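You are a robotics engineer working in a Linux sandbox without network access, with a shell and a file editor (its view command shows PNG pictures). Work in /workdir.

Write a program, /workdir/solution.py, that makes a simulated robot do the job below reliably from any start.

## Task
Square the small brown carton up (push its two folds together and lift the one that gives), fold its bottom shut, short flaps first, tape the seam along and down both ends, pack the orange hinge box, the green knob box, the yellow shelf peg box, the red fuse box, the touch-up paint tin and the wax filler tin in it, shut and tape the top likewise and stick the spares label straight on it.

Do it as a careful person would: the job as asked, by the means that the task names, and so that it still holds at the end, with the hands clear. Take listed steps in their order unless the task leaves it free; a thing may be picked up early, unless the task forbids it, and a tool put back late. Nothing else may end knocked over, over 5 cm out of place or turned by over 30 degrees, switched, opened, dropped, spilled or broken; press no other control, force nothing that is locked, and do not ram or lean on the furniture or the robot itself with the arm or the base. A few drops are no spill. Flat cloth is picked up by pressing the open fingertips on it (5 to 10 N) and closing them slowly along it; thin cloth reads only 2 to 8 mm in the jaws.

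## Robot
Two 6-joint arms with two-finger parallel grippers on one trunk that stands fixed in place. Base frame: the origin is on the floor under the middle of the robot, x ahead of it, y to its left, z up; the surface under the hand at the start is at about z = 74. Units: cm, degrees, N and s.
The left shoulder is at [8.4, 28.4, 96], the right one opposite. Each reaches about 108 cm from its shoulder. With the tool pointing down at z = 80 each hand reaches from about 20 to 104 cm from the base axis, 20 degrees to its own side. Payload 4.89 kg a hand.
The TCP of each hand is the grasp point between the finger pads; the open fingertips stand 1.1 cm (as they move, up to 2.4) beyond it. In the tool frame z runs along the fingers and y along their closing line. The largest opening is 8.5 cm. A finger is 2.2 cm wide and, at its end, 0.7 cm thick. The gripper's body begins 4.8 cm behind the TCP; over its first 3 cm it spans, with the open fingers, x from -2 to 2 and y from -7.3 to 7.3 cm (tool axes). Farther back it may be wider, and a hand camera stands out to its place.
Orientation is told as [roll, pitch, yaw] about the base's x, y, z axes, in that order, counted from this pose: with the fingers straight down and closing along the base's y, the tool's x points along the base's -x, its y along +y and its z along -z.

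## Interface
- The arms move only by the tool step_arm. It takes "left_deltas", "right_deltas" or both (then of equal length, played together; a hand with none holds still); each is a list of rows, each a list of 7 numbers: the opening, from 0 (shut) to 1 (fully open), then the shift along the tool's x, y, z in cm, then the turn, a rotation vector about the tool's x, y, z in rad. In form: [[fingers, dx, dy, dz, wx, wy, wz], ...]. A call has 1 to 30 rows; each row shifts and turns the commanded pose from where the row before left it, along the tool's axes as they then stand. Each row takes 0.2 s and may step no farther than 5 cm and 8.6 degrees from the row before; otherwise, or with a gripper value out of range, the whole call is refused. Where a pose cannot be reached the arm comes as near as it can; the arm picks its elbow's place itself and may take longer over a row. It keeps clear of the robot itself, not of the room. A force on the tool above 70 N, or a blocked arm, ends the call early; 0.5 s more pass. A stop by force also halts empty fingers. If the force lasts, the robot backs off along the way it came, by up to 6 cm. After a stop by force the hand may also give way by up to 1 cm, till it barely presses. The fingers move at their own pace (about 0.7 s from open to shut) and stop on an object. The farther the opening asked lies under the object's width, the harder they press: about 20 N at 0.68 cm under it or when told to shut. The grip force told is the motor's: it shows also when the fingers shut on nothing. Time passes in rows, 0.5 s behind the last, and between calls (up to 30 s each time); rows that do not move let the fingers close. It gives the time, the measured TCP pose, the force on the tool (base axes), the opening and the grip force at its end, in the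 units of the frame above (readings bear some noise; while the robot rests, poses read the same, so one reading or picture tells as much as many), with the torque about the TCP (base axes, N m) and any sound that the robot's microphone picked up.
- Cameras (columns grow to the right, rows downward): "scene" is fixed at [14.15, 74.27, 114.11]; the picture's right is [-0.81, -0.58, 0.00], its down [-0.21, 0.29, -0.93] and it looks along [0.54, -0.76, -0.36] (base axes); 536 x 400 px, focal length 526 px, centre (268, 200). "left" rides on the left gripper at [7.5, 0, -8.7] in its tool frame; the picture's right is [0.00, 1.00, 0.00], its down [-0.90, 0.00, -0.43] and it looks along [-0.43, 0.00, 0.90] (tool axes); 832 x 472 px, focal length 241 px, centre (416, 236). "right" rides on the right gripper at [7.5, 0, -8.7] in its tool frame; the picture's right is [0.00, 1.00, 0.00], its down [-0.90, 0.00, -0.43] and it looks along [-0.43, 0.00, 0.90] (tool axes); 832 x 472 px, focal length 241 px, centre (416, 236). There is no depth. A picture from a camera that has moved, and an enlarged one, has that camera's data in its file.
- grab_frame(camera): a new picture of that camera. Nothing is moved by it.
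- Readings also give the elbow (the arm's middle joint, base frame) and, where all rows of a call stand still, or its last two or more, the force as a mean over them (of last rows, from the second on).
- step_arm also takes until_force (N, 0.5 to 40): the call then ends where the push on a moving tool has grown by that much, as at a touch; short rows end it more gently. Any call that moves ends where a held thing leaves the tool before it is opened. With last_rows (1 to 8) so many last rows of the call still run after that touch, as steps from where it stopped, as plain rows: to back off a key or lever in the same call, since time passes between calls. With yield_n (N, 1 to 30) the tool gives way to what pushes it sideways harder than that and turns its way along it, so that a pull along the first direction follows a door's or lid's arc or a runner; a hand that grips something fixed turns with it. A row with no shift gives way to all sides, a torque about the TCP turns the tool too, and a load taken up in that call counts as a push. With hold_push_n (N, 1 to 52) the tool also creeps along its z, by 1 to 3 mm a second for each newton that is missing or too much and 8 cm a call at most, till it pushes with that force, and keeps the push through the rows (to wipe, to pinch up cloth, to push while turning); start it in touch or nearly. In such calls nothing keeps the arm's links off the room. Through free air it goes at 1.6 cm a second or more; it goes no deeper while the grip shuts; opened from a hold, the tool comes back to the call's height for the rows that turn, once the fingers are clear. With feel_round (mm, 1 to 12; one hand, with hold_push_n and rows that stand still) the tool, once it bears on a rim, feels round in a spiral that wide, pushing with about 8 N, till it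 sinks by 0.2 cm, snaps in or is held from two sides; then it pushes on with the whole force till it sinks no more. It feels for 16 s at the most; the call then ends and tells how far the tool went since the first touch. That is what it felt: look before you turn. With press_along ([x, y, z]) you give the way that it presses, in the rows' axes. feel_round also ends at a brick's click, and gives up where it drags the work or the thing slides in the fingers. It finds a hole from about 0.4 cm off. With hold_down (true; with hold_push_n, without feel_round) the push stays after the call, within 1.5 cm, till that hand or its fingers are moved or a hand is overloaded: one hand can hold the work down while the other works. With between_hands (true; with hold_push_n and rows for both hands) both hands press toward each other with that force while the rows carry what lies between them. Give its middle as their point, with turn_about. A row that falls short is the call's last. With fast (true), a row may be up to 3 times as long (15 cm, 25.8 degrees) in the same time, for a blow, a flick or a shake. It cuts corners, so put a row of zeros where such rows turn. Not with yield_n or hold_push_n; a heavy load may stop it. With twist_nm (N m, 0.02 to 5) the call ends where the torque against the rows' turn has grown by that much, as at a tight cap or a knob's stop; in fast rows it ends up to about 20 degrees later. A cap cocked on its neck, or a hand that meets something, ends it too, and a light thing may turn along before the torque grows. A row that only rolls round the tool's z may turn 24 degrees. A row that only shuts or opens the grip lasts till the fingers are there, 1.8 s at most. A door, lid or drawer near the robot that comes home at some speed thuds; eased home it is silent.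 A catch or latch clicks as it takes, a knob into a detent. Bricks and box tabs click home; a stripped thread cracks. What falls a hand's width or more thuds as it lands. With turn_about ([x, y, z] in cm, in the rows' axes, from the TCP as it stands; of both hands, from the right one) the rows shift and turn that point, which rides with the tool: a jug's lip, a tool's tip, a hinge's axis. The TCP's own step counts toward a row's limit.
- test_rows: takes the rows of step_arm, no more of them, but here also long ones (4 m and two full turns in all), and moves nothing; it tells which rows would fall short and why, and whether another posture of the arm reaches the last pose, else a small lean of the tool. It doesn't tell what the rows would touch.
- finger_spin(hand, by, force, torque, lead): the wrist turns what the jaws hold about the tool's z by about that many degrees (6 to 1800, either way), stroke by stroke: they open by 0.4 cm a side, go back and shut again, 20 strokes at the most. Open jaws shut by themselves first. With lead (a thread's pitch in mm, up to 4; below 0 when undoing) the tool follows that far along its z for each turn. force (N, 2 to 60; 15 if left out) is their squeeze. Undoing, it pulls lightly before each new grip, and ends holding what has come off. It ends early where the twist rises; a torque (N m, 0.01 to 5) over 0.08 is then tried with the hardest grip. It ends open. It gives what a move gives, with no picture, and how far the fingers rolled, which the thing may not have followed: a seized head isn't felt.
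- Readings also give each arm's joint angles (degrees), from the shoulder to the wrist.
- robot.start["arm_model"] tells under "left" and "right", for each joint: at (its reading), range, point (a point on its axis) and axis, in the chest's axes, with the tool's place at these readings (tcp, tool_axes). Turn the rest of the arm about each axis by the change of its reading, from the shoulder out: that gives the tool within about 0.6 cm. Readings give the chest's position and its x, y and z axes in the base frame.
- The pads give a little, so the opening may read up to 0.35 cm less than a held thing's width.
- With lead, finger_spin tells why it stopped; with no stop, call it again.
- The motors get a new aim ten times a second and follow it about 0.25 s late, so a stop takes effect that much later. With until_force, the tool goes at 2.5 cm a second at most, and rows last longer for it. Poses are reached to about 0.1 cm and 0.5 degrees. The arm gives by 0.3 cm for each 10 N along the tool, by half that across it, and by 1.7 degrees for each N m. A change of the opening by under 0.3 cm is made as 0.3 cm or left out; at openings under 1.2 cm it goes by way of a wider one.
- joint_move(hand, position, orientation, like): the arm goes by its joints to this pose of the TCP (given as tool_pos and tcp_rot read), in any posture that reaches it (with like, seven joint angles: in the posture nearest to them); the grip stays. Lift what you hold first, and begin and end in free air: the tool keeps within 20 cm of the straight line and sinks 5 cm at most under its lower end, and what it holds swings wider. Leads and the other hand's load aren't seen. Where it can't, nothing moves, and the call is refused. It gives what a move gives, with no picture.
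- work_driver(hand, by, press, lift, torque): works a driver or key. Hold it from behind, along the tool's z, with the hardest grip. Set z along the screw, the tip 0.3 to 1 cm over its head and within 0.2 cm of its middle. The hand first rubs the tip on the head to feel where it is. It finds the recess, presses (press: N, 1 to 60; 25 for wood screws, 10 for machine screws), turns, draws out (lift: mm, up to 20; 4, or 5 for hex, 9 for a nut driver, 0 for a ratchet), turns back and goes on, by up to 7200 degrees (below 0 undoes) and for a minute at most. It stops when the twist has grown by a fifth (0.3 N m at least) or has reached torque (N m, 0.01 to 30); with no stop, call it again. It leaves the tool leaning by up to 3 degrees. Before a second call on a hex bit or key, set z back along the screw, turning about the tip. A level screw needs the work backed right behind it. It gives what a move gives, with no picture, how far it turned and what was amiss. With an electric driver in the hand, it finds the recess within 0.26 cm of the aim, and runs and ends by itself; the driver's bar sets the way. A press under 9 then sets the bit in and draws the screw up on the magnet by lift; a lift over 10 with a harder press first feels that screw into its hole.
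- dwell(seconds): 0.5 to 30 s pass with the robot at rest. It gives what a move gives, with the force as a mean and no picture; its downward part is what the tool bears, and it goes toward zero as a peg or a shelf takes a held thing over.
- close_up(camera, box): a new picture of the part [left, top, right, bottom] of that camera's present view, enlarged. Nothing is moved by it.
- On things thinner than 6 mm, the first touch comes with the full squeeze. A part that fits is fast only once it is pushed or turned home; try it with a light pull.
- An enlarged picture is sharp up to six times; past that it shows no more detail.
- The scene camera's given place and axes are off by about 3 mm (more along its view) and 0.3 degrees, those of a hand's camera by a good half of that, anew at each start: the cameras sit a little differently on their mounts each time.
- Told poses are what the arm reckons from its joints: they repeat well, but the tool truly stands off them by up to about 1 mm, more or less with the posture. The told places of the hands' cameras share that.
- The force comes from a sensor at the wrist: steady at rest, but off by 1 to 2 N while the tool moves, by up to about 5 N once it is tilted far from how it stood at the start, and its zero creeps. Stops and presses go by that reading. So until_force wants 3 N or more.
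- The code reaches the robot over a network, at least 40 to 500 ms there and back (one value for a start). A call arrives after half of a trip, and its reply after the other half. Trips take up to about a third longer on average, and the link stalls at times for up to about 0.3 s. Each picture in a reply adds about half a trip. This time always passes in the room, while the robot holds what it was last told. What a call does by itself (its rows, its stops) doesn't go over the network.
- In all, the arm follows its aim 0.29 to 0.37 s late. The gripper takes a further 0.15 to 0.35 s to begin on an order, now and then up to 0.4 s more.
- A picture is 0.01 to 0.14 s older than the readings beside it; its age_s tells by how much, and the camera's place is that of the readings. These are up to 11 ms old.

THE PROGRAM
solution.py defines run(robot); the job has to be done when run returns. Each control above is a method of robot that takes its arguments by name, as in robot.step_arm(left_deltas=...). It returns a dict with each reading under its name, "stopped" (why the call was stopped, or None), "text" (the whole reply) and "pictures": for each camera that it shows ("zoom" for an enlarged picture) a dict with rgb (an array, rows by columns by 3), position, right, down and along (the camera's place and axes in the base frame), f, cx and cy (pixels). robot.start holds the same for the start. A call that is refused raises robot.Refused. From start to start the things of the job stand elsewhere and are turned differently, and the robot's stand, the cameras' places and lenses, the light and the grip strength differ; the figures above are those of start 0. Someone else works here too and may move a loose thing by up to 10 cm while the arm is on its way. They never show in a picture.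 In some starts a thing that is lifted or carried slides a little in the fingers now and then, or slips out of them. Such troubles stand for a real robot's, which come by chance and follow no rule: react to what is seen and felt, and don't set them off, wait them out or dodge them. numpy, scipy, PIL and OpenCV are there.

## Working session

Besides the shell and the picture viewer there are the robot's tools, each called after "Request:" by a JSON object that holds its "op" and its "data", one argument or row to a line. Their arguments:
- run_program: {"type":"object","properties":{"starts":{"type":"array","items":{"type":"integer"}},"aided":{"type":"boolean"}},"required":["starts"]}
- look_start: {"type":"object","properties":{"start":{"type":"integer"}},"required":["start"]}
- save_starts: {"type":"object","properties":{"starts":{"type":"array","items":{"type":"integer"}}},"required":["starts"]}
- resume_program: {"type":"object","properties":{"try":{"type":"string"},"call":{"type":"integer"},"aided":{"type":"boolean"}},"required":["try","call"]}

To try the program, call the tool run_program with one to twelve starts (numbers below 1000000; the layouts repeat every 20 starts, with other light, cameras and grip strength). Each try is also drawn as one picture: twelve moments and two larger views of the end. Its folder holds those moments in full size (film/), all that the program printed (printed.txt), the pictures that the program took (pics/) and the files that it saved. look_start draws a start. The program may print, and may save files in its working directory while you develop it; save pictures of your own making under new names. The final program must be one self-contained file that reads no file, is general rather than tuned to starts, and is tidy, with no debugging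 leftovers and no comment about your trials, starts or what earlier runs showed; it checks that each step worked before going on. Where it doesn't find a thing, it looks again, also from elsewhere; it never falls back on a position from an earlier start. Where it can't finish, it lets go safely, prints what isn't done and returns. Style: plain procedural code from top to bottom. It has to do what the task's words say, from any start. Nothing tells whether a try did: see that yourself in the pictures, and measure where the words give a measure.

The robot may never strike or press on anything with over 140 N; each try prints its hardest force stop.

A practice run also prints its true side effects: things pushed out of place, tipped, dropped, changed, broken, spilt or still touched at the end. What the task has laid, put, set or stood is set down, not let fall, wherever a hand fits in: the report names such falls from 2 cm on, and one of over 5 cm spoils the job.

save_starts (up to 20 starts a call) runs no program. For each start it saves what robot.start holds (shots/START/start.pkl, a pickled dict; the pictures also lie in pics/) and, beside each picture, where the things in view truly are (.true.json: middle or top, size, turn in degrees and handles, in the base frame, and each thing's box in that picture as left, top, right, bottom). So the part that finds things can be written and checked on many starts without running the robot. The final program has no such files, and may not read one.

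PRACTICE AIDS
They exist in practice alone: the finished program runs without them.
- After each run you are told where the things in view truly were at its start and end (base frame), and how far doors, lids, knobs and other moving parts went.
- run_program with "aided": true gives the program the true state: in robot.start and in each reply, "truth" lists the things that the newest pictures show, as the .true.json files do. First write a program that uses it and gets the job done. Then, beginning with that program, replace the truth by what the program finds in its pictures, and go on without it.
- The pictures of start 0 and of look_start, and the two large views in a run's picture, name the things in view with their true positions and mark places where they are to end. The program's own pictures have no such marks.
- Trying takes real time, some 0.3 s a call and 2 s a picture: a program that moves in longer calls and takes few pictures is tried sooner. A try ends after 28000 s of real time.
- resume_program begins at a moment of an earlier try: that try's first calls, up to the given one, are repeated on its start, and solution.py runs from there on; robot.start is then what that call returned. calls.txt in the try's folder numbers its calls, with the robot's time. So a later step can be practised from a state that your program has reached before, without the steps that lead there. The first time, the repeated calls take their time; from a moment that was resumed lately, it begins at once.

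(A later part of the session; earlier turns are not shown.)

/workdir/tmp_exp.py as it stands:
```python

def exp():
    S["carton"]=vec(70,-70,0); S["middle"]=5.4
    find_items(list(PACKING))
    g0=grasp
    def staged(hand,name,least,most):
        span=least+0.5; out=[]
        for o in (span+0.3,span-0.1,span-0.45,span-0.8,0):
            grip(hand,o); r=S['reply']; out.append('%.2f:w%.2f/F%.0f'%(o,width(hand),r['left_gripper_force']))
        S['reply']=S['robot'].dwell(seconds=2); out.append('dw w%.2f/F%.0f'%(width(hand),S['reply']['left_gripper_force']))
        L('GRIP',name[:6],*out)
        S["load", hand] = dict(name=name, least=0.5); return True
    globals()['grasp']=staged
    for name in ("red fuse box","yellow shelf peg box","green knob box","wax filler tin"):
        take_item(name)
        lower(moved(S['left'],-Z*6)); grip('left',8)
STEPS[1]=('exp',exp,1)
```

```bash
cd /workdir && ls && wc -l src/*.py
```

```text
col.py
d1.py
dbg.py
dev.py
e1.py
e10.py
e11.py
e12.py
e13.py
e14.py
e2.py
e3.py
e4.py
e5.py
e6.py
e7.py
e8.py
e9.py
ed.py
exp_drop.py
glib.py
hooks.py
kin.py
last.sh
logs.sh
mk.py
mk.sh
mont.py
off.py
p1.py
pics
plan_test.py
reach.py
reach2.py
rect.py
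runs
shots
solution.py
sq.py
src
start0
sumlog.sh
summ.py
t1.py
t2.py
t3.py
t4.py
t5.py
tmp_exp.py
tops.py
truth.py
v
vd.py
vt.py
xlib.py
  258 src/a_core.py
  314 src/b_see.py
  286 src/c_square.py
  406 src/d_close.py
  213 src/e_pack.py
  117 src/f_label.py
   59 src/z_run.py
 1653 total
```

```bash
cd /workdir && cat src/a_core.py
```

```text
"""Set up a flat carton, close and tape its bottom, pack it, close and tape its top and label it.

Lengths are in cm, angles in degrees. A pose is (position, 3x3 orientation) in the base frame.
A place is (x, y, heading). In the carton's own frame, y runs along the seam and x across it.
"""
import itertools

import cv2
import numpy as np
from scipy.spatial.transform import Rotation

X, Y, Z = np.eye(3)
DOWN = np.diag([-1.0, 1.0, -1.0])      # fingers down, closing along y, camera toward the robot
HANDS = ("left", "right")
SIDE = {"left": 1, "right": -1}
TABLE = 74.0
SHOULDER = {hand: np.array([8, 41.6 * side, 95.5]) for hand, side in SIDE.items()}
REACH = 87.5                           # from the shoulder to the wrist
WRIST = 24.4                           # from the wrist to the TCP

S = {}                                 # the robot, its last reply, the commanded poses, what was found


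class Failed(Exception):
    """A step that could not be made to work."""


# ---------------------------------------------------------------- geometry

def vec(*a):
    return np.array(a, float)


def unit(v):
    return np.asarray(v, float) / np.linalg.norm(v)


def rot(axis, angle):
    return Rotation.from_rotvec(unit(axis) * np.radians(angle)).as_matrix()


def sin(angle):
    return np.sin(np.radians(angle))


def cos(angle):
    return np.cos(np.radians(angle))


def wrap(angle, period=360):
    return (angle + period / 2) % period - period / 2


def world(place, points):
    """Points given in the frame of a place on the table (z above the table), in the base frame."""
    return np.asarray(points, float) @ rot(Z, place[2]).T + vec(place[0], place[1], TABLE)


def block(xs, ys, zs):
    return np.array([(x, y, z) for x in xs for y in ys for z in zs], float)


def drum(x, y, radius, zs):
    return np.array([(x + radius * cos(a), y + radius * sin(a), z) for a in range(0, 360, 12) for z in zs])


def leaning(out, lean, up=Z):
    """Fingers along -up, the hand leaning toward `out`, the camera on that side."""
    z = -(up * cos(lean) + out * sin(lean))
    x = unit(out - z * (z @ out))
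    return np.column_stack([x, np.cross(z, x), z])


def moved(pose, shift):
    return pose[0] + shift, pose[1]


def between(a, b, n):
    turn = Rotation.from_matrix(a[1].T @ b[1]).as_rotvec()
    return [(a[0] + (b[0] - a[0]) * k / n, a[1] @ Rotation.from_rotvec(turn * k / n).as_matrix())
            for k in range(1, n + 1)]


def steps(a, b, length, angle):
    turn = np.degrees(Rotation.from_matrix(a[1].T @ b[1]).magnitude())
    return max(1, int(np.ceil(max(np.linalg.norm(b[0] - a[0]) / length, turn / angle) - 1e-6)))


def hand_outline(pose, opening):
    """Points on the gripper."""
    y = opening / 2
    points = np.vstack([block((-1.1, 0, 1.1), (-y - 0.7, y + 0.7), (2,)), block((-1.1, 1.1), (-y - 1.3, y + 1.3), (-1,)),
                        block((-1.9, 1.9), (-7.2, 7.2), (-5.5, -9)), block((9.4,), (-2.2, 2.2), (-7.3, -10.5)),
                        block((-6.6,), (-2, 2), (-8, -13)), drum(0, 0, 5.5, (-17,))])
    return pose[0] + points @ pose[1].T


def box_gap(place, sizes, points):
    """How near these points come to a box on the table, given by its half length, half width and height."""
    outside = np.abs((points - world(place, (0, 0, 0))) @ rot(Z, place[2])) - sizes
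    return (np.linalg.norm(np.maximum(outside, 0), axis=1) + np.minimum(outside.max(1), 0)).min()


def wrist_offset(hand, pose):
    return pose[0] - WRIST * pose[1][:, 2] - SHOULDER[hand]


def leaned_in(hand, pose):
    """The pose, leaned toward the shoulder as far as the arm's reach needs it."""
    offset = wrist_offset(hand, pose)
    axis = np.cross(pose[1][:, 2], unit(offset))
    return pose[0], rot(axis, np.degrees(max(np.linalg.norm(offset) - REACH, 0) / WRIST / np.linalg.norm(axis))) @ pose[1]


def drawn_in(hand, pose):
    """The pose, shifted toward the shoulder as far as the arm's reach needs it."""
    offset = wrist_offset(hand, pose)
    most = np.sqrt(REACH ** 2 - offset[2] ** 2)
    return moved(pose, np.r_[offset[:2], 0] * min(most / np.hypot(*offset[:2]) - 1, 0))


# ---------------------------------------------------------------- motion

def measured(hand):
    reply = S["reply"]
    turn = Rotation.from_euler("xyz", reply[hand + "_tcp_rot"], degrees=True).as_matrix()
    return np.array(reply[hand + "_tool_pos"], float), turn @ DOWN


def width(hand):
    return S["reply"][hand + "_width"]


def grip_force(hand):
    return S["reply"][hand + "_gripper_force"]


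def tare(*hands):
    for hand in hands:
        S["zero", hand] = np.array(S["reply"][hand + "_force"], float)


def force(hand):
    return np.array(S["reply"][hand + "_force"], float) - S["zero", hand]


def begin(robot):
    S.clear()
    S.update(robot=robot, reply=robot.start, items={}, packed=set(), lost={})
    for hand in HANDS:
        S[hand] = measured(hand)
        S["opening", hand], S["load", hand] = min(8.5, width(hand)), None
    tare(*HANDS)


def play(left=None, right=None, **options):
    """Take the hands through lists of poses, together. Tells why the robot stopped, if it did."""
    paths = {hand: list(path) for hand, path in zip(HANDS, (left, right)) if path is not None}
    fine = {hand: [] for hand in paths}
    for i in range(max(map(len, paths.values()))):
        legs = {hand: (fine[hand][-1] if i else S[hand], path[min(i, len(path) - 1)]) for hand, path in paths.items()}
        n = max(steps(a, b, 4.8, 8.4) for a, b in legs.values())
        for hand, (a, b) in legs.items():
            fine[hand] += between(a, b, n)
    for first in range(0, len(fine[hand]), 30):
        rows = {}
        for hand, path in fine.items():
            rows[hand + "_deltas"] = []
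            for p, R in path[first:first + 30]:
                p0, R0 = S[hand]
                row = np.r_[S["opening", hand] / 8.5, R0.T @ (p - p0), Rotation.from_matrix(R0.T @ R).as_rotvec()]
                rows[hand + "_deltas"].append(row.tolist())
                S[hand] = p, R
        S["reply"] = S["robot"].step_arm(**rows, **options)
        for hand in HANDS:
            if S["load", hand] and (width(hand) < S["load", hand]["least"] or grip_force(hand) < 2.5):
                lost, S["load", hand] = S["load", hand], None
                S["lost"][lost["name"]] = measured(hand)[0]
                raise Failed(f"the {lost['name']} slipped out of the fingers")
        if S["reply"]["stopped"]:
            for hand in HANDS:
                S[hand] = measured(hand)
            return S["reply"]["stopped"]
    return None


def go(left=None, right=None, speed=4.0, turn=8.0, **options):
    """Straight moves to poses, at so many cm and degrees a row."""
    goals = {hand: pose for hand, pose in zip(HANDS, (left, right)) if pose is not None}
    n = max(steps(S[hand], pose, speed, turn) for hand, pose in goals.items())
    return play(**{hand: between(S[hand], pose, n) for hand, pose in goals.items()}, **options)


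def travel(left=None, right=None, speed=4.0, turn=8.0, slack=0.8):
    """Straight moves that have to arrive. What the hands miss by is made good by their next move."""
    goals = {hand: pose for hand, pose in zip(HANDS, (left, right)) if pose is not None}
    for attempt in range(3):
        stop = go(**goals, speed=speed, turn=turn)
        for hand in goals:
            if steps(S[hand], measured(hand), 0.25, 0.7) > 1:
                S[hand] = measured(hand)
        if not stop and all(np.linalg.norm(S[hand][0] - pose[0]) < slack for hand, pose in goals.items()):
            return
        if stop and "left the tool" not in stop:
            break
    raise Failed(f"a hand did not get to its place ({stop or 'out of reach'})")


def set_opening(**openings):
    """The openings, in cm, that the next rows ask for."""
    for hand, opening in openings.items():
        S["opening", hand] = float(np.clip(opening, 0, 8.5))


def grip(hand, opening):
    S["load", hand] = None
    set_opening(**{hand: opening})
    play(**{hand: [S[hand]]})


def grasp(hand, name, least, most, openings=(0,)):
    """Closes on a thing of about that width, through these openings, until it is held firmly.

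    From then on, every move checks that it is still there."""
    before = S["opening", hand]
    for opening in openings:
        grip(hand, opening)
        if grip_force(hand) > 8:
            break
    if least < width(hand) < most and grip_force(hand) > 6:
        S["load", hand] = dict(name=name, least=least - 0.3)
        return True
    grip(hand, before)
    return False


def wrist_roll(hand, pose):
    """About how far the last joint is turned from its middle, where the camera faces the robot."""
    offset = wrist_offset(hand, pose)
    arm = np.degrees(np.arctan2(offset[1], offset[0]) + SIDE[hand] * np.arcsin(13.3 / np.hypot(*offset[:2])))
    return wrap(np.degrees(np.arctan2(pose[1][1, 1], pose[1][0, 1])) - 90 - arm)


def swivel(hand, goal):
    """A move in which the hand turns about the vertical the way that its last joint allows."""
    first, last = wrist_roll(hand, S[hand]), wrist_roll(hand, goal)
    if abs(last - first) > 110:
        half = (last - first) / 2
        middle = between((S[hand][0], rot(Z, half) @ S[hand][1]), (goal[0], rot(Z, -half) @ goal[1]), 2)[0]
        travel(**{hand: drawn_in(hand, middle)}, slack=4)
    travel(**{hand: goal}, slack=4)


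def raise_hands(z, hands=HANDS):
    goals = {hand: leaned_in(hand, moved(S[hand], Z * (z - S[hand][0][2]))) for hand in hands if S[hand][0][2] < z - 0.1}
    if goals:
        travel(**goals, slack=4)
```

```bash
cd /workdir && cat src/e_pack.py && cat src/z_run.py && cat mk.py
```

```text
# ---------------------------------------------------------------- packing

# For each item in turn: its place along the seam, the item it rests on, and the hand's way of setting it down:
# the side of its camera, its lean to that side, and its tilt toward a long wall (the knuckles stay in the middle).
# The middle of the carton is filled highest, since the short flaps have to swing down at the ends.
PACKING = {
    "wax filler tin": (7.5, None, -1, 25, 0),
    "yellow shelf peg box": (-7.45, None, 1, 25, 9),
    "orange hinge box": (0, None, 1, 0, -17),
    "green knob box": (0, None, 1, 0, 17),
    "red fuse box": (0, "green knob box", 1, 0, 19),
    "touch-up paint tin": (0, "orange hinge box", 1, 0, -19),
}
FLOOR = 2 * CARDBOARD
GENTLE = vec(0.3, 0.62, 0.94)          # openings under an item's width; the full grip would crush the boxes
KNUCKLES = 8.2                         # behind the TCP
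ITEM_VIEWS = [(70, 32, 122), (56, 42, 118), (78, 12, 116), (78, 50, 114), (66, -4, 122)]


def wrist_housings(pose):
    """The middles of the left arm's last joints and of the forearm's end."""
    offset = wrist_offset("left", pose)
    aside = unit(np.cross(Z, offset))
    back = unit(np.cross(aside, pose[1][:, 2]))
    spots = [back * b + aside * a for b, a in ((0, 0), (10, 0), (10, 6), (10, 13))]
    return SHOULDER["left"] + offset + np.array(spots + [spots[-1] + np.cross(Z, aside) * 10 + Z])


def fly(point, R):
    """Takes the left hand over everything to above a point."""
    height = TABLE + 24
    if S["left"][0][2] < height - 0.3:
        travel(left=drawn_in("left", (np.r_[S["left"][0][:2], height], S["left"][1])), speed=3)
    swivel("left", drawn_in("left", (np.r_[point[:2], max(point[2], height)], R)))


def item_photo():
    """A picture from the left hand with the carton, the gun and the label blanked out."""
    picture = photo("left")
    gun = block((-7, 26), (-5, 9), (0, 6))
    for place, corners in ((S["carton"], standing(0, 0) * 1.05), (S["gun"], gun), (S["label"], block((-7, 9), (-6, 6), (0, 8)))):
        points = world(place, corners)
        if ((points - picture["position"]) @ picture["along"]).min() > 1:
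            hidden = np.zeros(picture["free"].shape, np.uint8)
            cv2.fillConvexPoly(hidden, cv2.convexHull(np.int32(np.clip(project(picture, points), -1e4, 1e4))), 1)
            picture["free"] &= hidden == 0
    return picture


def find_items(names):
    """Looks over the table, from one place after the other, until these items are found."""
    set_opening(left=8.5)
    for name in names:
        S["items"].pop(name, None)
    for view in ITEM_VIEWS:
        fly(vec(*view), rot(Y, -8) @ DOWN)
        picture = item_photo()
        for name in names:
            if name not in S["items"]:
                place = see_item(picture, name, (S["backdrop"] > 1.5) * (PLAN_Y > S["gun"][1]), exact=True)
                if place is not None:
                    S["items"][name] = place
        if all(name in S["items"] for name in names):
            return


def item_room(name):
    """A plan of the distance to the other items on the table."""
    taken = sum((paint(item_corners(other), place) for other, place in S["items"].items() if other != name), paint(standing(0, 0), S["carton"]))
    return cv2.distanceTransform(np.uint8(taken == 0), cv2.DIST_L2, 5) * GRID


def grasp_pose(name, place, R, span):
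    """The hand's pose to take an item where it is `span` wide."""
    height = ITEMS[name][0][2]
    tip = max(0.55 + 1.1 * abs(R[2, 0]) + (span / 2 + 1.2) * abs(R[2, 1]), height - 2.2)
    middle = (tip + height) / 2
    beyond = np.sqrt(5.7 ** 2 - (span / 2 - 0.5) ** 2) - 3.25
    return world(place, (0, 0, middle)) + R[:, 2] * ((tip - middle) / R[2, 2] - beyond), R


def choose_grasp(name):
    """The best way to take an item: (orientation relative to the item, span, whether it suits the packing)."""
    size, is_round, _ = ITEMS[name]
    place, lean, room = S["items"][name], PACKING[name][3], item_room(name)
    ways = []
    for angle in range(0, 360, 15 if is_round else 90):
        span = size[1] if angle % 180 == 0 else size[0]
        out = rot(Z, place[2] + angle) @ X
        if span < 7.5 and out[0] < 0.7:
            if span < 6:
                ways.append((leaning(out, lean), span, True, 0.3 * out[0] - 0.5 * span * (lean > 0) + 0.5 * span * (lean == 0)))
            for side, slant in itertools.product(range(0, 360, 45), (5, 14, 22)):
                R = rot(rot(Z, side) @ X, slant) @ leaning(out, 0)
                ways.append((R, span, False, 7 + 0.3 * out[0] + 0.2 * span + 6 * abs(R[2, 1]) * span / size[2]))

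    def cost(way):
        pose = grasp_pose(name, place, *way[:2])
        points = hand_outline(pose, min(way[1] + 2.2, 8.5))
        carton = min(carton_gap(points), carton_gap(wrist_housings(pose)) - 5)
        items = sample(room, cells(points[points[:, 2] < TABLE + 4.6])[None] + 0.5)
        backdrop = sample(S["backdrop"], cells(points)[None] + 0.5).min()
        return (way[3] + 20 * max(1.0 - carton, 0) + 12 * max(0.5 - items.min(), 0) + 10 * (items == 0).mean()
                + 10 * max(1.2 - backdrop, 0) + 30 * max(np.linalg.norm(wrist_offset("left", moved(pose, Z * 5))) - REACH, 0))

    return min(ways, key=cost)[:3]


def take_item(name):
    """Picks an item up and notes where its foot is in the tool frame. Tells whether the hold suits the packing."""
    for attempt in range(6):
        just_found = name not in S["items"]
        if just_found:
            find_items([name])
            if name not in S["items"]:
                break
        guess = S["items"][name]
        R, span, suits = choose_grasp(name)
        above = drawn_in("left", moved(grasp_pose(name, guess, R, span), Z * 9))
        set_opening(left=span + 2.2)
        fly(*above)
        travel(left=above)
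        place = see_item(item_photo(), name, around(guess, 13), exact=attempt < 3)
        if place is None and just_found and carton_gap(world(guess, [(0, 0, 0)])) < 12:
            place = guess                  # the carton hides it from here
        if place is None:
            del S["items"][name]
            continue
        S["items"][name] = place
        turned = 0 if ITEMS[name][1] else wrap(place[2] - guess[2], 180)
        if np.linalg.norm(place[:2] - guess[:2]) > 1.2 or abs(turned) > 12:
            continue
        pose = grasp_pose(name, place, rot(Z, turned) @ R, span)
        travel(left=moved(pose, Z * 4))
        if go(left=pose, speed=1, until_force=5) and S["left"][0][2] > pose[0][2] + 0.4:
            continue
        if grasp("left", name, span - 0.5, span + (0.4 if suits else 1.3), span - GENTLE):
            del S["items"][name]
            S["load", "left"].update(span=span, foot=pose[1].T @ (world(place, (0, 0, 0)) - measured("left")[0]) * vec(1, 0, 1))
            travel(left=drawn_in("left", moved(pose, Z * 6)), speed=1.5)
            return suits
    raise Failed(f"the {name} could not be picked up")


def lower(pose, by_way_of=()):
    """Lowers the held item until it is borne. Tells how far above that pose this was."""
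    if not play(left=[*by_way_of, moved(pose, Z * 1.5)], until_force=7):
        go(left=moved(pose, -Z * 0.8), speed=0.2, until_force=3.5)
    return S["left"][0][2] - pose[0][2]


def bring_nearer():
    """Sets the held item down at a roomy place in easy reach."""
    name, foot, span = (S["load", "left"][key] for key in ("name", "foot", "span"))
    x, y = np.meshgrid(PLAN_X, PLAN_Y, indexing="ij")
    score = (np.minimum(item_room(name), 10) + 0.5 * np.minimum(S["backdrop"], 12) - 0.05 * np.hypot(x - S["edge"] - 18, y - 35)
             - 2 * np.maximum(S["carton"][1] + 23 - y, 0) - 2 * np.maximum(S["edge"] + 7 - x, 0) - 2 * np.maximum(x - 88, 0))
    spot, roll = peak(score)[1], wrist_roll("left", S["left"])
    R = rot(Z, np.clip(roll, -80, 80) - roll) @ S["left"][1]
    pose = np.r_[spot, TABLE] - R @ foot, R
    fly(*pose)
    travel(left=moved(pose, Z * 6))
    lower(pose)
    grip("left", span + 2)
    S["items"][name] = np.r_[spot, np.degrees(np.arctan2(R[1, 1], R[0, 1])) + 90 + 90 * (span != ITEMS[name][0][1])]


def put_in():
    """Carries the held item over the flaps, upright, and sets it down in the carton."""
    name, foot, span = (S["load", "left"][key] for key in ("name", "foot", "span"))
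    along, base, side, lean, tilt = PACKING[name]
    height = FLOOR + (ITEMS[base][0][2] if base else 0) + span / 2 * sin(abs(tilt))
    upright = leaning(Y * side, lean)
    R = rot(Y, -tilt) @ upright
    tcp = vec(KNUCKLES * sin(tilt), along, height) - R @ foot * vec(0, 1, 1)
    for attempt, nudge in enumerate((0, 0.5, -0.5, 0)):
        look_at_carton([standing(0, 0)], ["right"], shift=8)
        turn = rot(Z, S["carton"][2])
        pose = world(S["carton"], tcp + Y * nudge), turn @ R
        fly(pose[0], turn @ upright)
        early = lower(pose, [moved(pose, Z * (14 - height))])
        if early < (1.2 if attempt < 3 else 3.2):
            grip("left", span + 0.7)
            travel(left=moved(S["left"], -pose[1][:, 2] * 0.8 + Z * 1.5), speed=1)
            travel(left=moved(pose, Z * (TABLE + 24 - pose[0][2])), speed=2.5)
            return
        fly(pose[0] + Y * 20, turn @ upright)
    raise Failed(f"the {name} would not go into the carton")


def fell_in(name):
    """Whether an item that is nowhere on the table left the fingers over the open carton."""
    if name in S["items"] or name not in S["lost"]:
        return False
    return (np.abs((S["lost"][name] - world(S["carton"], (0, 0, 0))) @ rot(Z, S["carton"][2]))[:2] < (WIDE, LONG)).all()


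def pack():
    look_at_carton([standing(0, 0)])
    travel(right=watch_pose("right", 18, 8))
    find_items([name for name in PACKING if name not in S["packed"]])
    for name in PACKING:
        if name not in S["packed"] and not fell_in(name):
            for attempt in range(4):
                if take_item(name):
                    break
                bring_nearer()
            else:
                raise Failed(f"there was no room to take the {name}")
            put_in()
        S["packed"].add(name)

# ---------------------------------------------------------------- the job

# What to do, and how often it may be begun.
STEPS = [
    ("find the things", survey, 2),
    ("square the carton up", square_up, 2),
    ("stand it bottom up", stand_bottom_up, 1),
    ("fold the bottom shut", fold_flaps, 2),
    ("tape the bottom", tape_seam, 8),
    ("stand it upright", turn_upright, 1),
    ("pack it", pack, 10),
    ("fold the top shut", fold_flaps, 2),
    ("tape the top", tape_seam, 8),
    ("stick the label on", stick_label, 1),
]


def let_go():
    """Sets down whatever the hands hold and takes them clear."""
    for hand in HANDS:
        S[hand] = measured(hand)
    if S["load", "right"]:
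        go(right=moved(S["right"], 3 * (Z - Y)), speed=1, until_force=15)
    raise_hands(TABLE + 32)
    for hand, put_away in (("right", put_gun_back), ("left", bring_nearer)):
        if S["load", hand] and tried(put_away) and S["load", hand]:
            go(**{hand: moved(S[hand], Z * (TABLE - S[hand][0][2]))}, speed=1.5, until_force=6)
            grip(hand, 6.5)
    raise_hands(TABLE + 36)
    for hand in HANDS:
        grip(hand, 8.5)


def tried(step):
    """Runs a step. Returns what went wrong, if anything did."""
    try:
        step()
    except (Failed, S["robot"].Refused) as trouble:
        return str(trouble)
    return None


def run(robot):
    begin(robot)
    for number, (name, step, tries) in enumerate(STEPS):
        for attempt in range(tries):
            trouble = tried(step)
            if trouble is None:
                break
            print(f"Trouble at the step '{name}': {trouble}.")
            tried(let_go)
        else:
            print("Not done: " + "; ".join(name for name, _, _ in STEPS[number:]) + ".")
            return
    tried(let_go)
    print("The carton is packed, taped and labelled.")
    if not S["gun in place"]:
        print("Not done: the tape gun is not back in its place.")
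"""mk.py final | mk.py LAST [FIRST RUN[_N],RUN.. [@CALL]] [v] [x] -> solution.py   (x: append tmp_exp.py)"""
import numpy as np,sys,glob,pickle,base64,zlib,os
src=''.join(open(f).read() for f in sorted(glob.glob('/workdir/src/*.py')))
a=[x for x in sys.argv[1:] if x not in('v','x') and x[0]!='@']; at=[int(x[1:]) for x in sys.argv if x[0]=='@']
if a[0]!='final':
    st=''; first=0
    if len(a)>1:
        first=int(a[1][0]); tag=a[1][1:] or first; ss=[]
        for r in a[2].split(','):
          r=r.split('_')
          for d in glob.glob(f'/workdir/runs/{int(r[0]):03d}_start'+(r[1] if r[1:] else '*')):
            if not os.path.exists(f'{d}/state{tag}.pkl'): continue
            s=pickle.load(open(f'{d}/state{tag}.pkl','rb'))
            if at: s={k:v for k,v in s.items() if k not in('left','right') and k[0]!='opening'}; s['n']=at[0]
            s['packed']=set(s.get('packed',()))
            if 'gun' in s: s['gun']=s['gun'][:3]; s['gun home']=s.get('gun home',s['gun'])[:3]
            s.setdefault('gun in place','tape gun' not in s['lost'])
            for k in('room','backdrop'):
                if k in s: s[k]=(s[k]*4).round()/4
            ss.append(s); print('resume',d[9:],'call',s['n'])
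        st=base64.b64encode(zlib.compress(pickle.dumps(ss))).decode()
    src+=open('/workdir/dev.py').read()+open('/workdir/hooks.py').read()+f"\nFIRST={first}; LAST={a[0]}; VERB={'v' in sys.argv}; STATE='{st}'\n"
    if 'x' in sys.argv: src+=open('/workdir/tmp_exp.py').read()
open('/workdir/solution.py','w').write(src); compile(src,'s','exec')
```

```bash
cd /workdir && python3 mk.py final && wc solution.py
```

```text
 1653  9226 71872 solution.py
```

Request:
{"op": "run_program", "data": {
  "starts": [79,80,81,82,83,84,85,86,87,88,89,90]
}}

```text
start 79: the program ran to its end; ended at 1171 s after 650 calls; force stops 0; side effects: none; picture: runs/060_start79/film.png
truly, at the start (base frame, cm): small brown carton middle [69.7, 14.7, 74.2], turned -72.0 degrees; orange hinge box middle [59.9, 45.1, 75.8], turned -50.0 degrees; small brown carton inside top [65.4, 13.3, 81.6], turned -72.0 degrees; green knob box middle [79.2, 44.8, 75.8], turned 121.0 degrees; yellow shelf peg box middle [80.9, 32.7, 75.3], turned -172.0 degrees; red fuse box middle [70.7, 36.8, 75.4], turned 51.0 degrees; touch-up paint tin middle [85.0, 21.8, 76.0], turned -149.0 degrees; wax filler tin middle [62.0, 35.4, 75.2], turned -24.0 degrees; spares label middle [82.4, -34.4, 81.5], turned -111.0 degrees; small brown carton back bottom flap middle [65.8, -1.8, 75.1], turned to 0.0 degrees (shut 90.0, open 0.0); small brown carton right bottom flap middle [67.1, -4.8, 74.4], turned to -0.0 degrees (shut 90.0, open 0.0); blue tape gun middle [72.9, -17.3, 76.9], turned 13.0 degrees; small brown carton back wall middle [74.1, 0.9, 75.1], turned to 178.0 degrees (shut 90.0, open 0.0); small brown carton front bottom flap middle [61.3, 12.0, 74.2], turned to 0.0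 degrees (shut 90.0, open 0.0); small brown carton left bottom flap middle [60.7, 15.2, 74.8], turned to 0.0 degrees (shut 90.0, open 0.0); small brown carton back top flap middle [82.4, 3.6, 75.1], turned to 0.0 degrees (shut 90.0, open 0.0)
truly, at the end (base frame, cm): small brown carton middle [77.2, 3.3, 79.2], turned -90.0 degrees; spares label middle [66.4, 3.0, 84.5], turned 1.0 degrees; small brown carton left top flap middle [69.7, 10.4, 83.9], turned to 89.9 degrees (shut 90.0, open 0.0); small brown carton right top flap middle [69.8, -3.6, 83.9], turned to 89.9 degrees (shut 90.0, open 0.0); small brown carton back top flap middle [66.0, 3.4, 84.3], turned to 90.2 degrees (shut 90.0, open 0.0); small brown carton front top flap middle [73.5, 3.3, 84.3], turned to 90.2 degrees (shut 90.0, open 0.0); small brown carton right wall middle [69.8, -7.3, 79.2], turned to 90.4 degrees (shut 90.0, open 0.0); small brown carton left wall middle [69.7, 14.1, 79.2], turned to 90.4 degrees (shut 90.0, open 0.0); blue tape gun middle [73.0, -17.3, 76.9], turned 13.0 degrees; small brown carton back wall middle [62.3, 3.4, 79.2], turned to 89.6 degrees (shut 90.0, open 0.0); label dispenser middle [83.8, -34.9, 77.7], turned -111.0 degrees; carton leaflet middle [105.1, 9.4, 87.3], turned -96.0 degrees
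truly, parts that move: small brown carton back bottom flap turns from 90 (shut) to 0 (open) degrees: 0 at the start, 0 to 90.3 on the way, 90 at the end; small brown carton right bottom flap turns from 90 (shut) to 0 (open) degrees: -0 at the start, -0 to 164.1 on the way, 89.7 at the end; small brown carton back wall turns from 90 (shut) to 0 (open) degrees: 178 at the start, 45 to 178 on the way, 89.6 at the end; small brown carton front bottom flap turns from 90 (shut) to 0 (open) degrees: 0 at the start, 0 to 90.3 on the way, 90 at the end; small brown carton left bottom flap turns from 90 (shut) to 0 (open) degrees: 0 at the start, 0 to 162.6 on the way, 89.7 at the end; small brown carton back top flap turns from 90 (shut) to 0 (open) degrees: 0 at the start, 0 to 90.3 on the way, 90.2 at the end; small brown carton left wall turns from 90 (shut) to 0 (open) degrees: 2 at the start, 2 to 135 on the way, 90.4 at the end; small brown carton left top flap turns from 90 (shut) to 0 (open) degrees: 0 at the start, 0 to 153 on the way, 89.9 at the end
The carton is packed, taped and labelled.

start 80: the program ran to its end; ended at 1188 s after 641 calls; force stops 0; side effects: none; picture: runs/060_start80/film.png
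truly, at the start (base frame, cm): small brown carton middle [63.5, 0.2, 74.2], turned -90.0 degrees; orange hinge box middle [85.9, 25.4, 75.8], turned 108.0 degrees; small brown carton inside top [59.0, 0.2, 81.6], turned -90.0 degrees; green knob box middle [52.3, 38.0, 75.8], turned -6.0 degrees; yellow shelf peg box middle [60.7, 36.8, 75.3], turned -38.0 degrees; red fuse box middle [51.3, 24.7, 75.4], turned 171.0 degrees; touch-up paint tin middle [73.4, 24.5, 76.0], turned -132.0 degrees; wax filler tin middle [61.2, 15.6, 75.2], turned 25.0 degrees; spares label middle [69.2, -49.5, 81.5], turned -90.0 degrees; small brown carton back bottom flap middle [54.7, -14.3, 75.1], turned to 0.0 degrees (shut 90.0, open 0.0); small brown carton back wall middle [63.5, -14.3, 75.1], turned to 178.0 degrees (shut 90.0, open 0.0); blue tape gun middle [66.3, -35.1, 76.9], turned 2.0 degrees; small brown carton back top flap middle [72.3, -14.3, 75.1], turned to 0.0 degrees (shut 90.0, open 0.0); small brown carton front bottom flap middle [54.7, 0.2, 74.2], turned to 0.0 degrees (shut 90.0, open 0.0); small brown carton left bottom flap middle [55.1, 3.5, 74.8], turned to 0.0 degrees (shut 90.0, open 0.0); small brown carton left wall middle [63.5, 3.5, 74.8], turned to 2.0 degrees (shut 90.0, open 0.0)
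truly, at the end (base frame, cm): small brown carton middle [72.8, -1.0, 79.2], turned -90.0 degrees; spares label middle [61.8, -1.5, 84.5], turned 0.0 degrees; small brown carton right top flap middle [65.4, -8.0, 83.9], turned to 89.9 degrees (shut 90.0, open 0.0); small brown carton left top flap middle [65.4, 6.0, 83.9], turned to 89.9 degrees (shut 90.0, open 0.0); small brown carton front top flap middle [69.2, -1.0, 84.3], turned to 90.2 degrees (shut 90.0, open 0.0); small brown carton back top flap middle [61.7, -1.0, 84.3], turned to 90.3 degrees (shut 90.0, open 0.0); small brown carton right wall middle [65.4, -11.7, 79.2], turned to 90.2 degrees (shut 90.0, open 0.0); small brown carton left wall middle [65.4, 9.7, 79.2], turned to 90.2 degrees (shut 90.0, open 0.0); small brown carton back wall middle [58.0, -1.0, 79.2], turned to 89.8 degrees (shut 90.0, open 0.0); blue tape gun middle [66.4, -35.2, 76.9], turned 2.0 degrees; carton leaflet middle [98.9, -7.0, 87.3], turned -90.0 degrees
truly, parts that move: small brown carton back bottom flap turns from 90 (shut) to 0 (open) degrees: 0 at the start, 0 to 90.3 on the way, 90 at the end; small brown carton back wall turns from 90 (shut) to 0 (open) degrees: 178 at the start, 45 to 178 on the way, 89.8 at the end; small brown carton back top flap turns from 90 (shut) to 0 (open) degrees: 0 at the start, 0 to 90.3 on the way, 90.3 at the end; small brown carton front bottom flap turns from 90 (shut) to 0 (open) degrees: 0 at the start, 0 to 90.3 on the way, 90 at the end; small brown carton left bottom flap turns from 90 (shut) to 0 (open) degrees: 0 at the start, 0 to 155.8 on the way, 89.7 at the end; small brown carton left wall turns from 90 (shut) to 0 (open) degrees: 2 at the start, 2 to 135 on the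 way, 90.2 at the end; small brown carton left top flap turns from 90 (shut) to 0 (open) degrees: 0 at the start, -1.5 to 153 on the way, 89.9 at the end; small brown carton front top flap turns from 90 (shut) to 0 (open) degrees: 0 at the start, -0.3 to 90.3 on the way, 90.2 at the end
The carton is packed, taped and labelled.

start 81: the program ran to its end; ended at 1286 s after 669 calls; force stops 0; side effects: none; picture: runs/060_start81/film.png
truly, at the start (base frame, cm): small brown carton middle [73.5, 0.2, 74.2], turned -90.0 degrees; orange hinge box middle [60.5, 30.3, 75.8], turned 127.0 degrees; small brown carton inside top [69.0, 0.2, 81.6], turned -90.0 degrees; green knob box middle [80.8, 37.0, 75.8], turned 162.0 degrees; yellow shelf peg box middle [89.8, 5.6, 75.3], turned 47.0 degrees; red fuse box middle [68.0, 19.1, 75.4], turned 166.0 degrees; touch-up paint tin middle [78.7, 17.1, 76.0], turned -12.0 degrees; wax filler tin middle [90.7, 35.9, 75.2], turned -136.0 degrees; spares label middle [79.2, -49.5, 81.5], turned -90.0 degrees; small brown carton back bottom flap middle [64.7, -14.3, 75.1], turned to 0.0 degrees (shut 90.0, open 0.0); small brown carton back wall middle [73.5, -14.3, 75.1], turned to 178.0 degrees (shut 90.0, open 0.0); small brown carton front bottom flap middle [64.7, 0.2, 74.2], turned to 0.0 degrees (shut 90.0, open 0.0); small brown carton left bottom flap middle [65.1, 3.5, 74.8], turned to 0.0 degrees (shut 90.0, open 0.0); small brown carton back top flap middle [82.3, -14.3, 75.1], turned to 0.0 degrees (shut 90.0, open 0.0); small brown carton left wall middle [73.5, 3.5, 74.8], turned to 2.0 degrees (shut 90.0, open 0.0); blue tape gun middle [76.3, -35.1, 76.9], turned 2.0 degrees
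truly, at the end (base frame, cm): small brown carton middle [79.8, 2.4, 79.2], turned -90.0 degrees; spares label middle [69.0, 2.1, 84.6], turned 0.0 degrees; small brown carton right top flap middle [72.5, -4.5, 83.9], turned to 89.6 degrees (shut 90.0, open 0.0); small brown carton left top flap middle [72.3, 9.4, 83.9], turned to 89.6 degrees (shut 90.0, open 0.0); small brown carton front top flap middle [76.1, 2.4, 84.4], turned to 88.6 degrees (shut 90.0, open 0.0); small brown carton back top flap middle [68.6, 2.5, 84.4], turned to 88.5 degrees (shut 90.0, open 0.0); small brown carton right wall middle [72.4, -8.2, 79.2], turned to 90.4 degrees (shut 90.0, open 0.0); small brown carton left wall middle [72.3, 13.1, 79.2], turned to 90.4 degrees (shut 90.0, open 0.0); small brown carton back wall middle [64.9, 2.5, 79.2], turned to 89.6 degrees (shut 90.0, open 0.0); blue tape gun middle [76.6, -35.0, 76.9], turned 2.0 degrees
truly, parts that move: small brown carton back bottom flap turns from 90 (shut) to 0 (open) degrees: 0 at the start, 0 to 90.3 on the way, 90 at the end; small brown carton back wall turns from 90 (shut) to 0 (open) degrees: 178 at the start, 45 to 178 on the way, 89.6 at the end; small brown carton front bottom flap turns from 90 (shut) to 0 (open) degrees: 0 at the start, 0 to 90.3 on the way, 90 at the end; small brown carton left bottom flap turns from 90 (shut) to 0 (open) degrees: 0 at the start, 0 to 155.9 on the way, 89.7 at the end; small brown carton back top flap turns from 90 (shut) to 0 (open) degrees: 0 at the start, 0 to 90.3 on the way, 88.5 at the end; small brown carton left wall turns from 90 (shut) to 0 (open) degrees: 2 at the start, 2 to 135 on the way, 90.4 at the end; small brown carton left top flap turns from 90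 (shut) to 0 (open) degrees: 0 at the start, 0 to 153.3 on the way, 89.6 at the end; small brown carton front top flap turns from 90 (shut) to 0 (open) degrees: 0 at the start, -1 to 90.3 on the way, 88.6 at the end
The carton is packed, taped and labelled.

start 82: the program ran to its end; ended at 1362 s after 712 calls; force stops 0; side effects: none; picture: runs/060_start82/film.png
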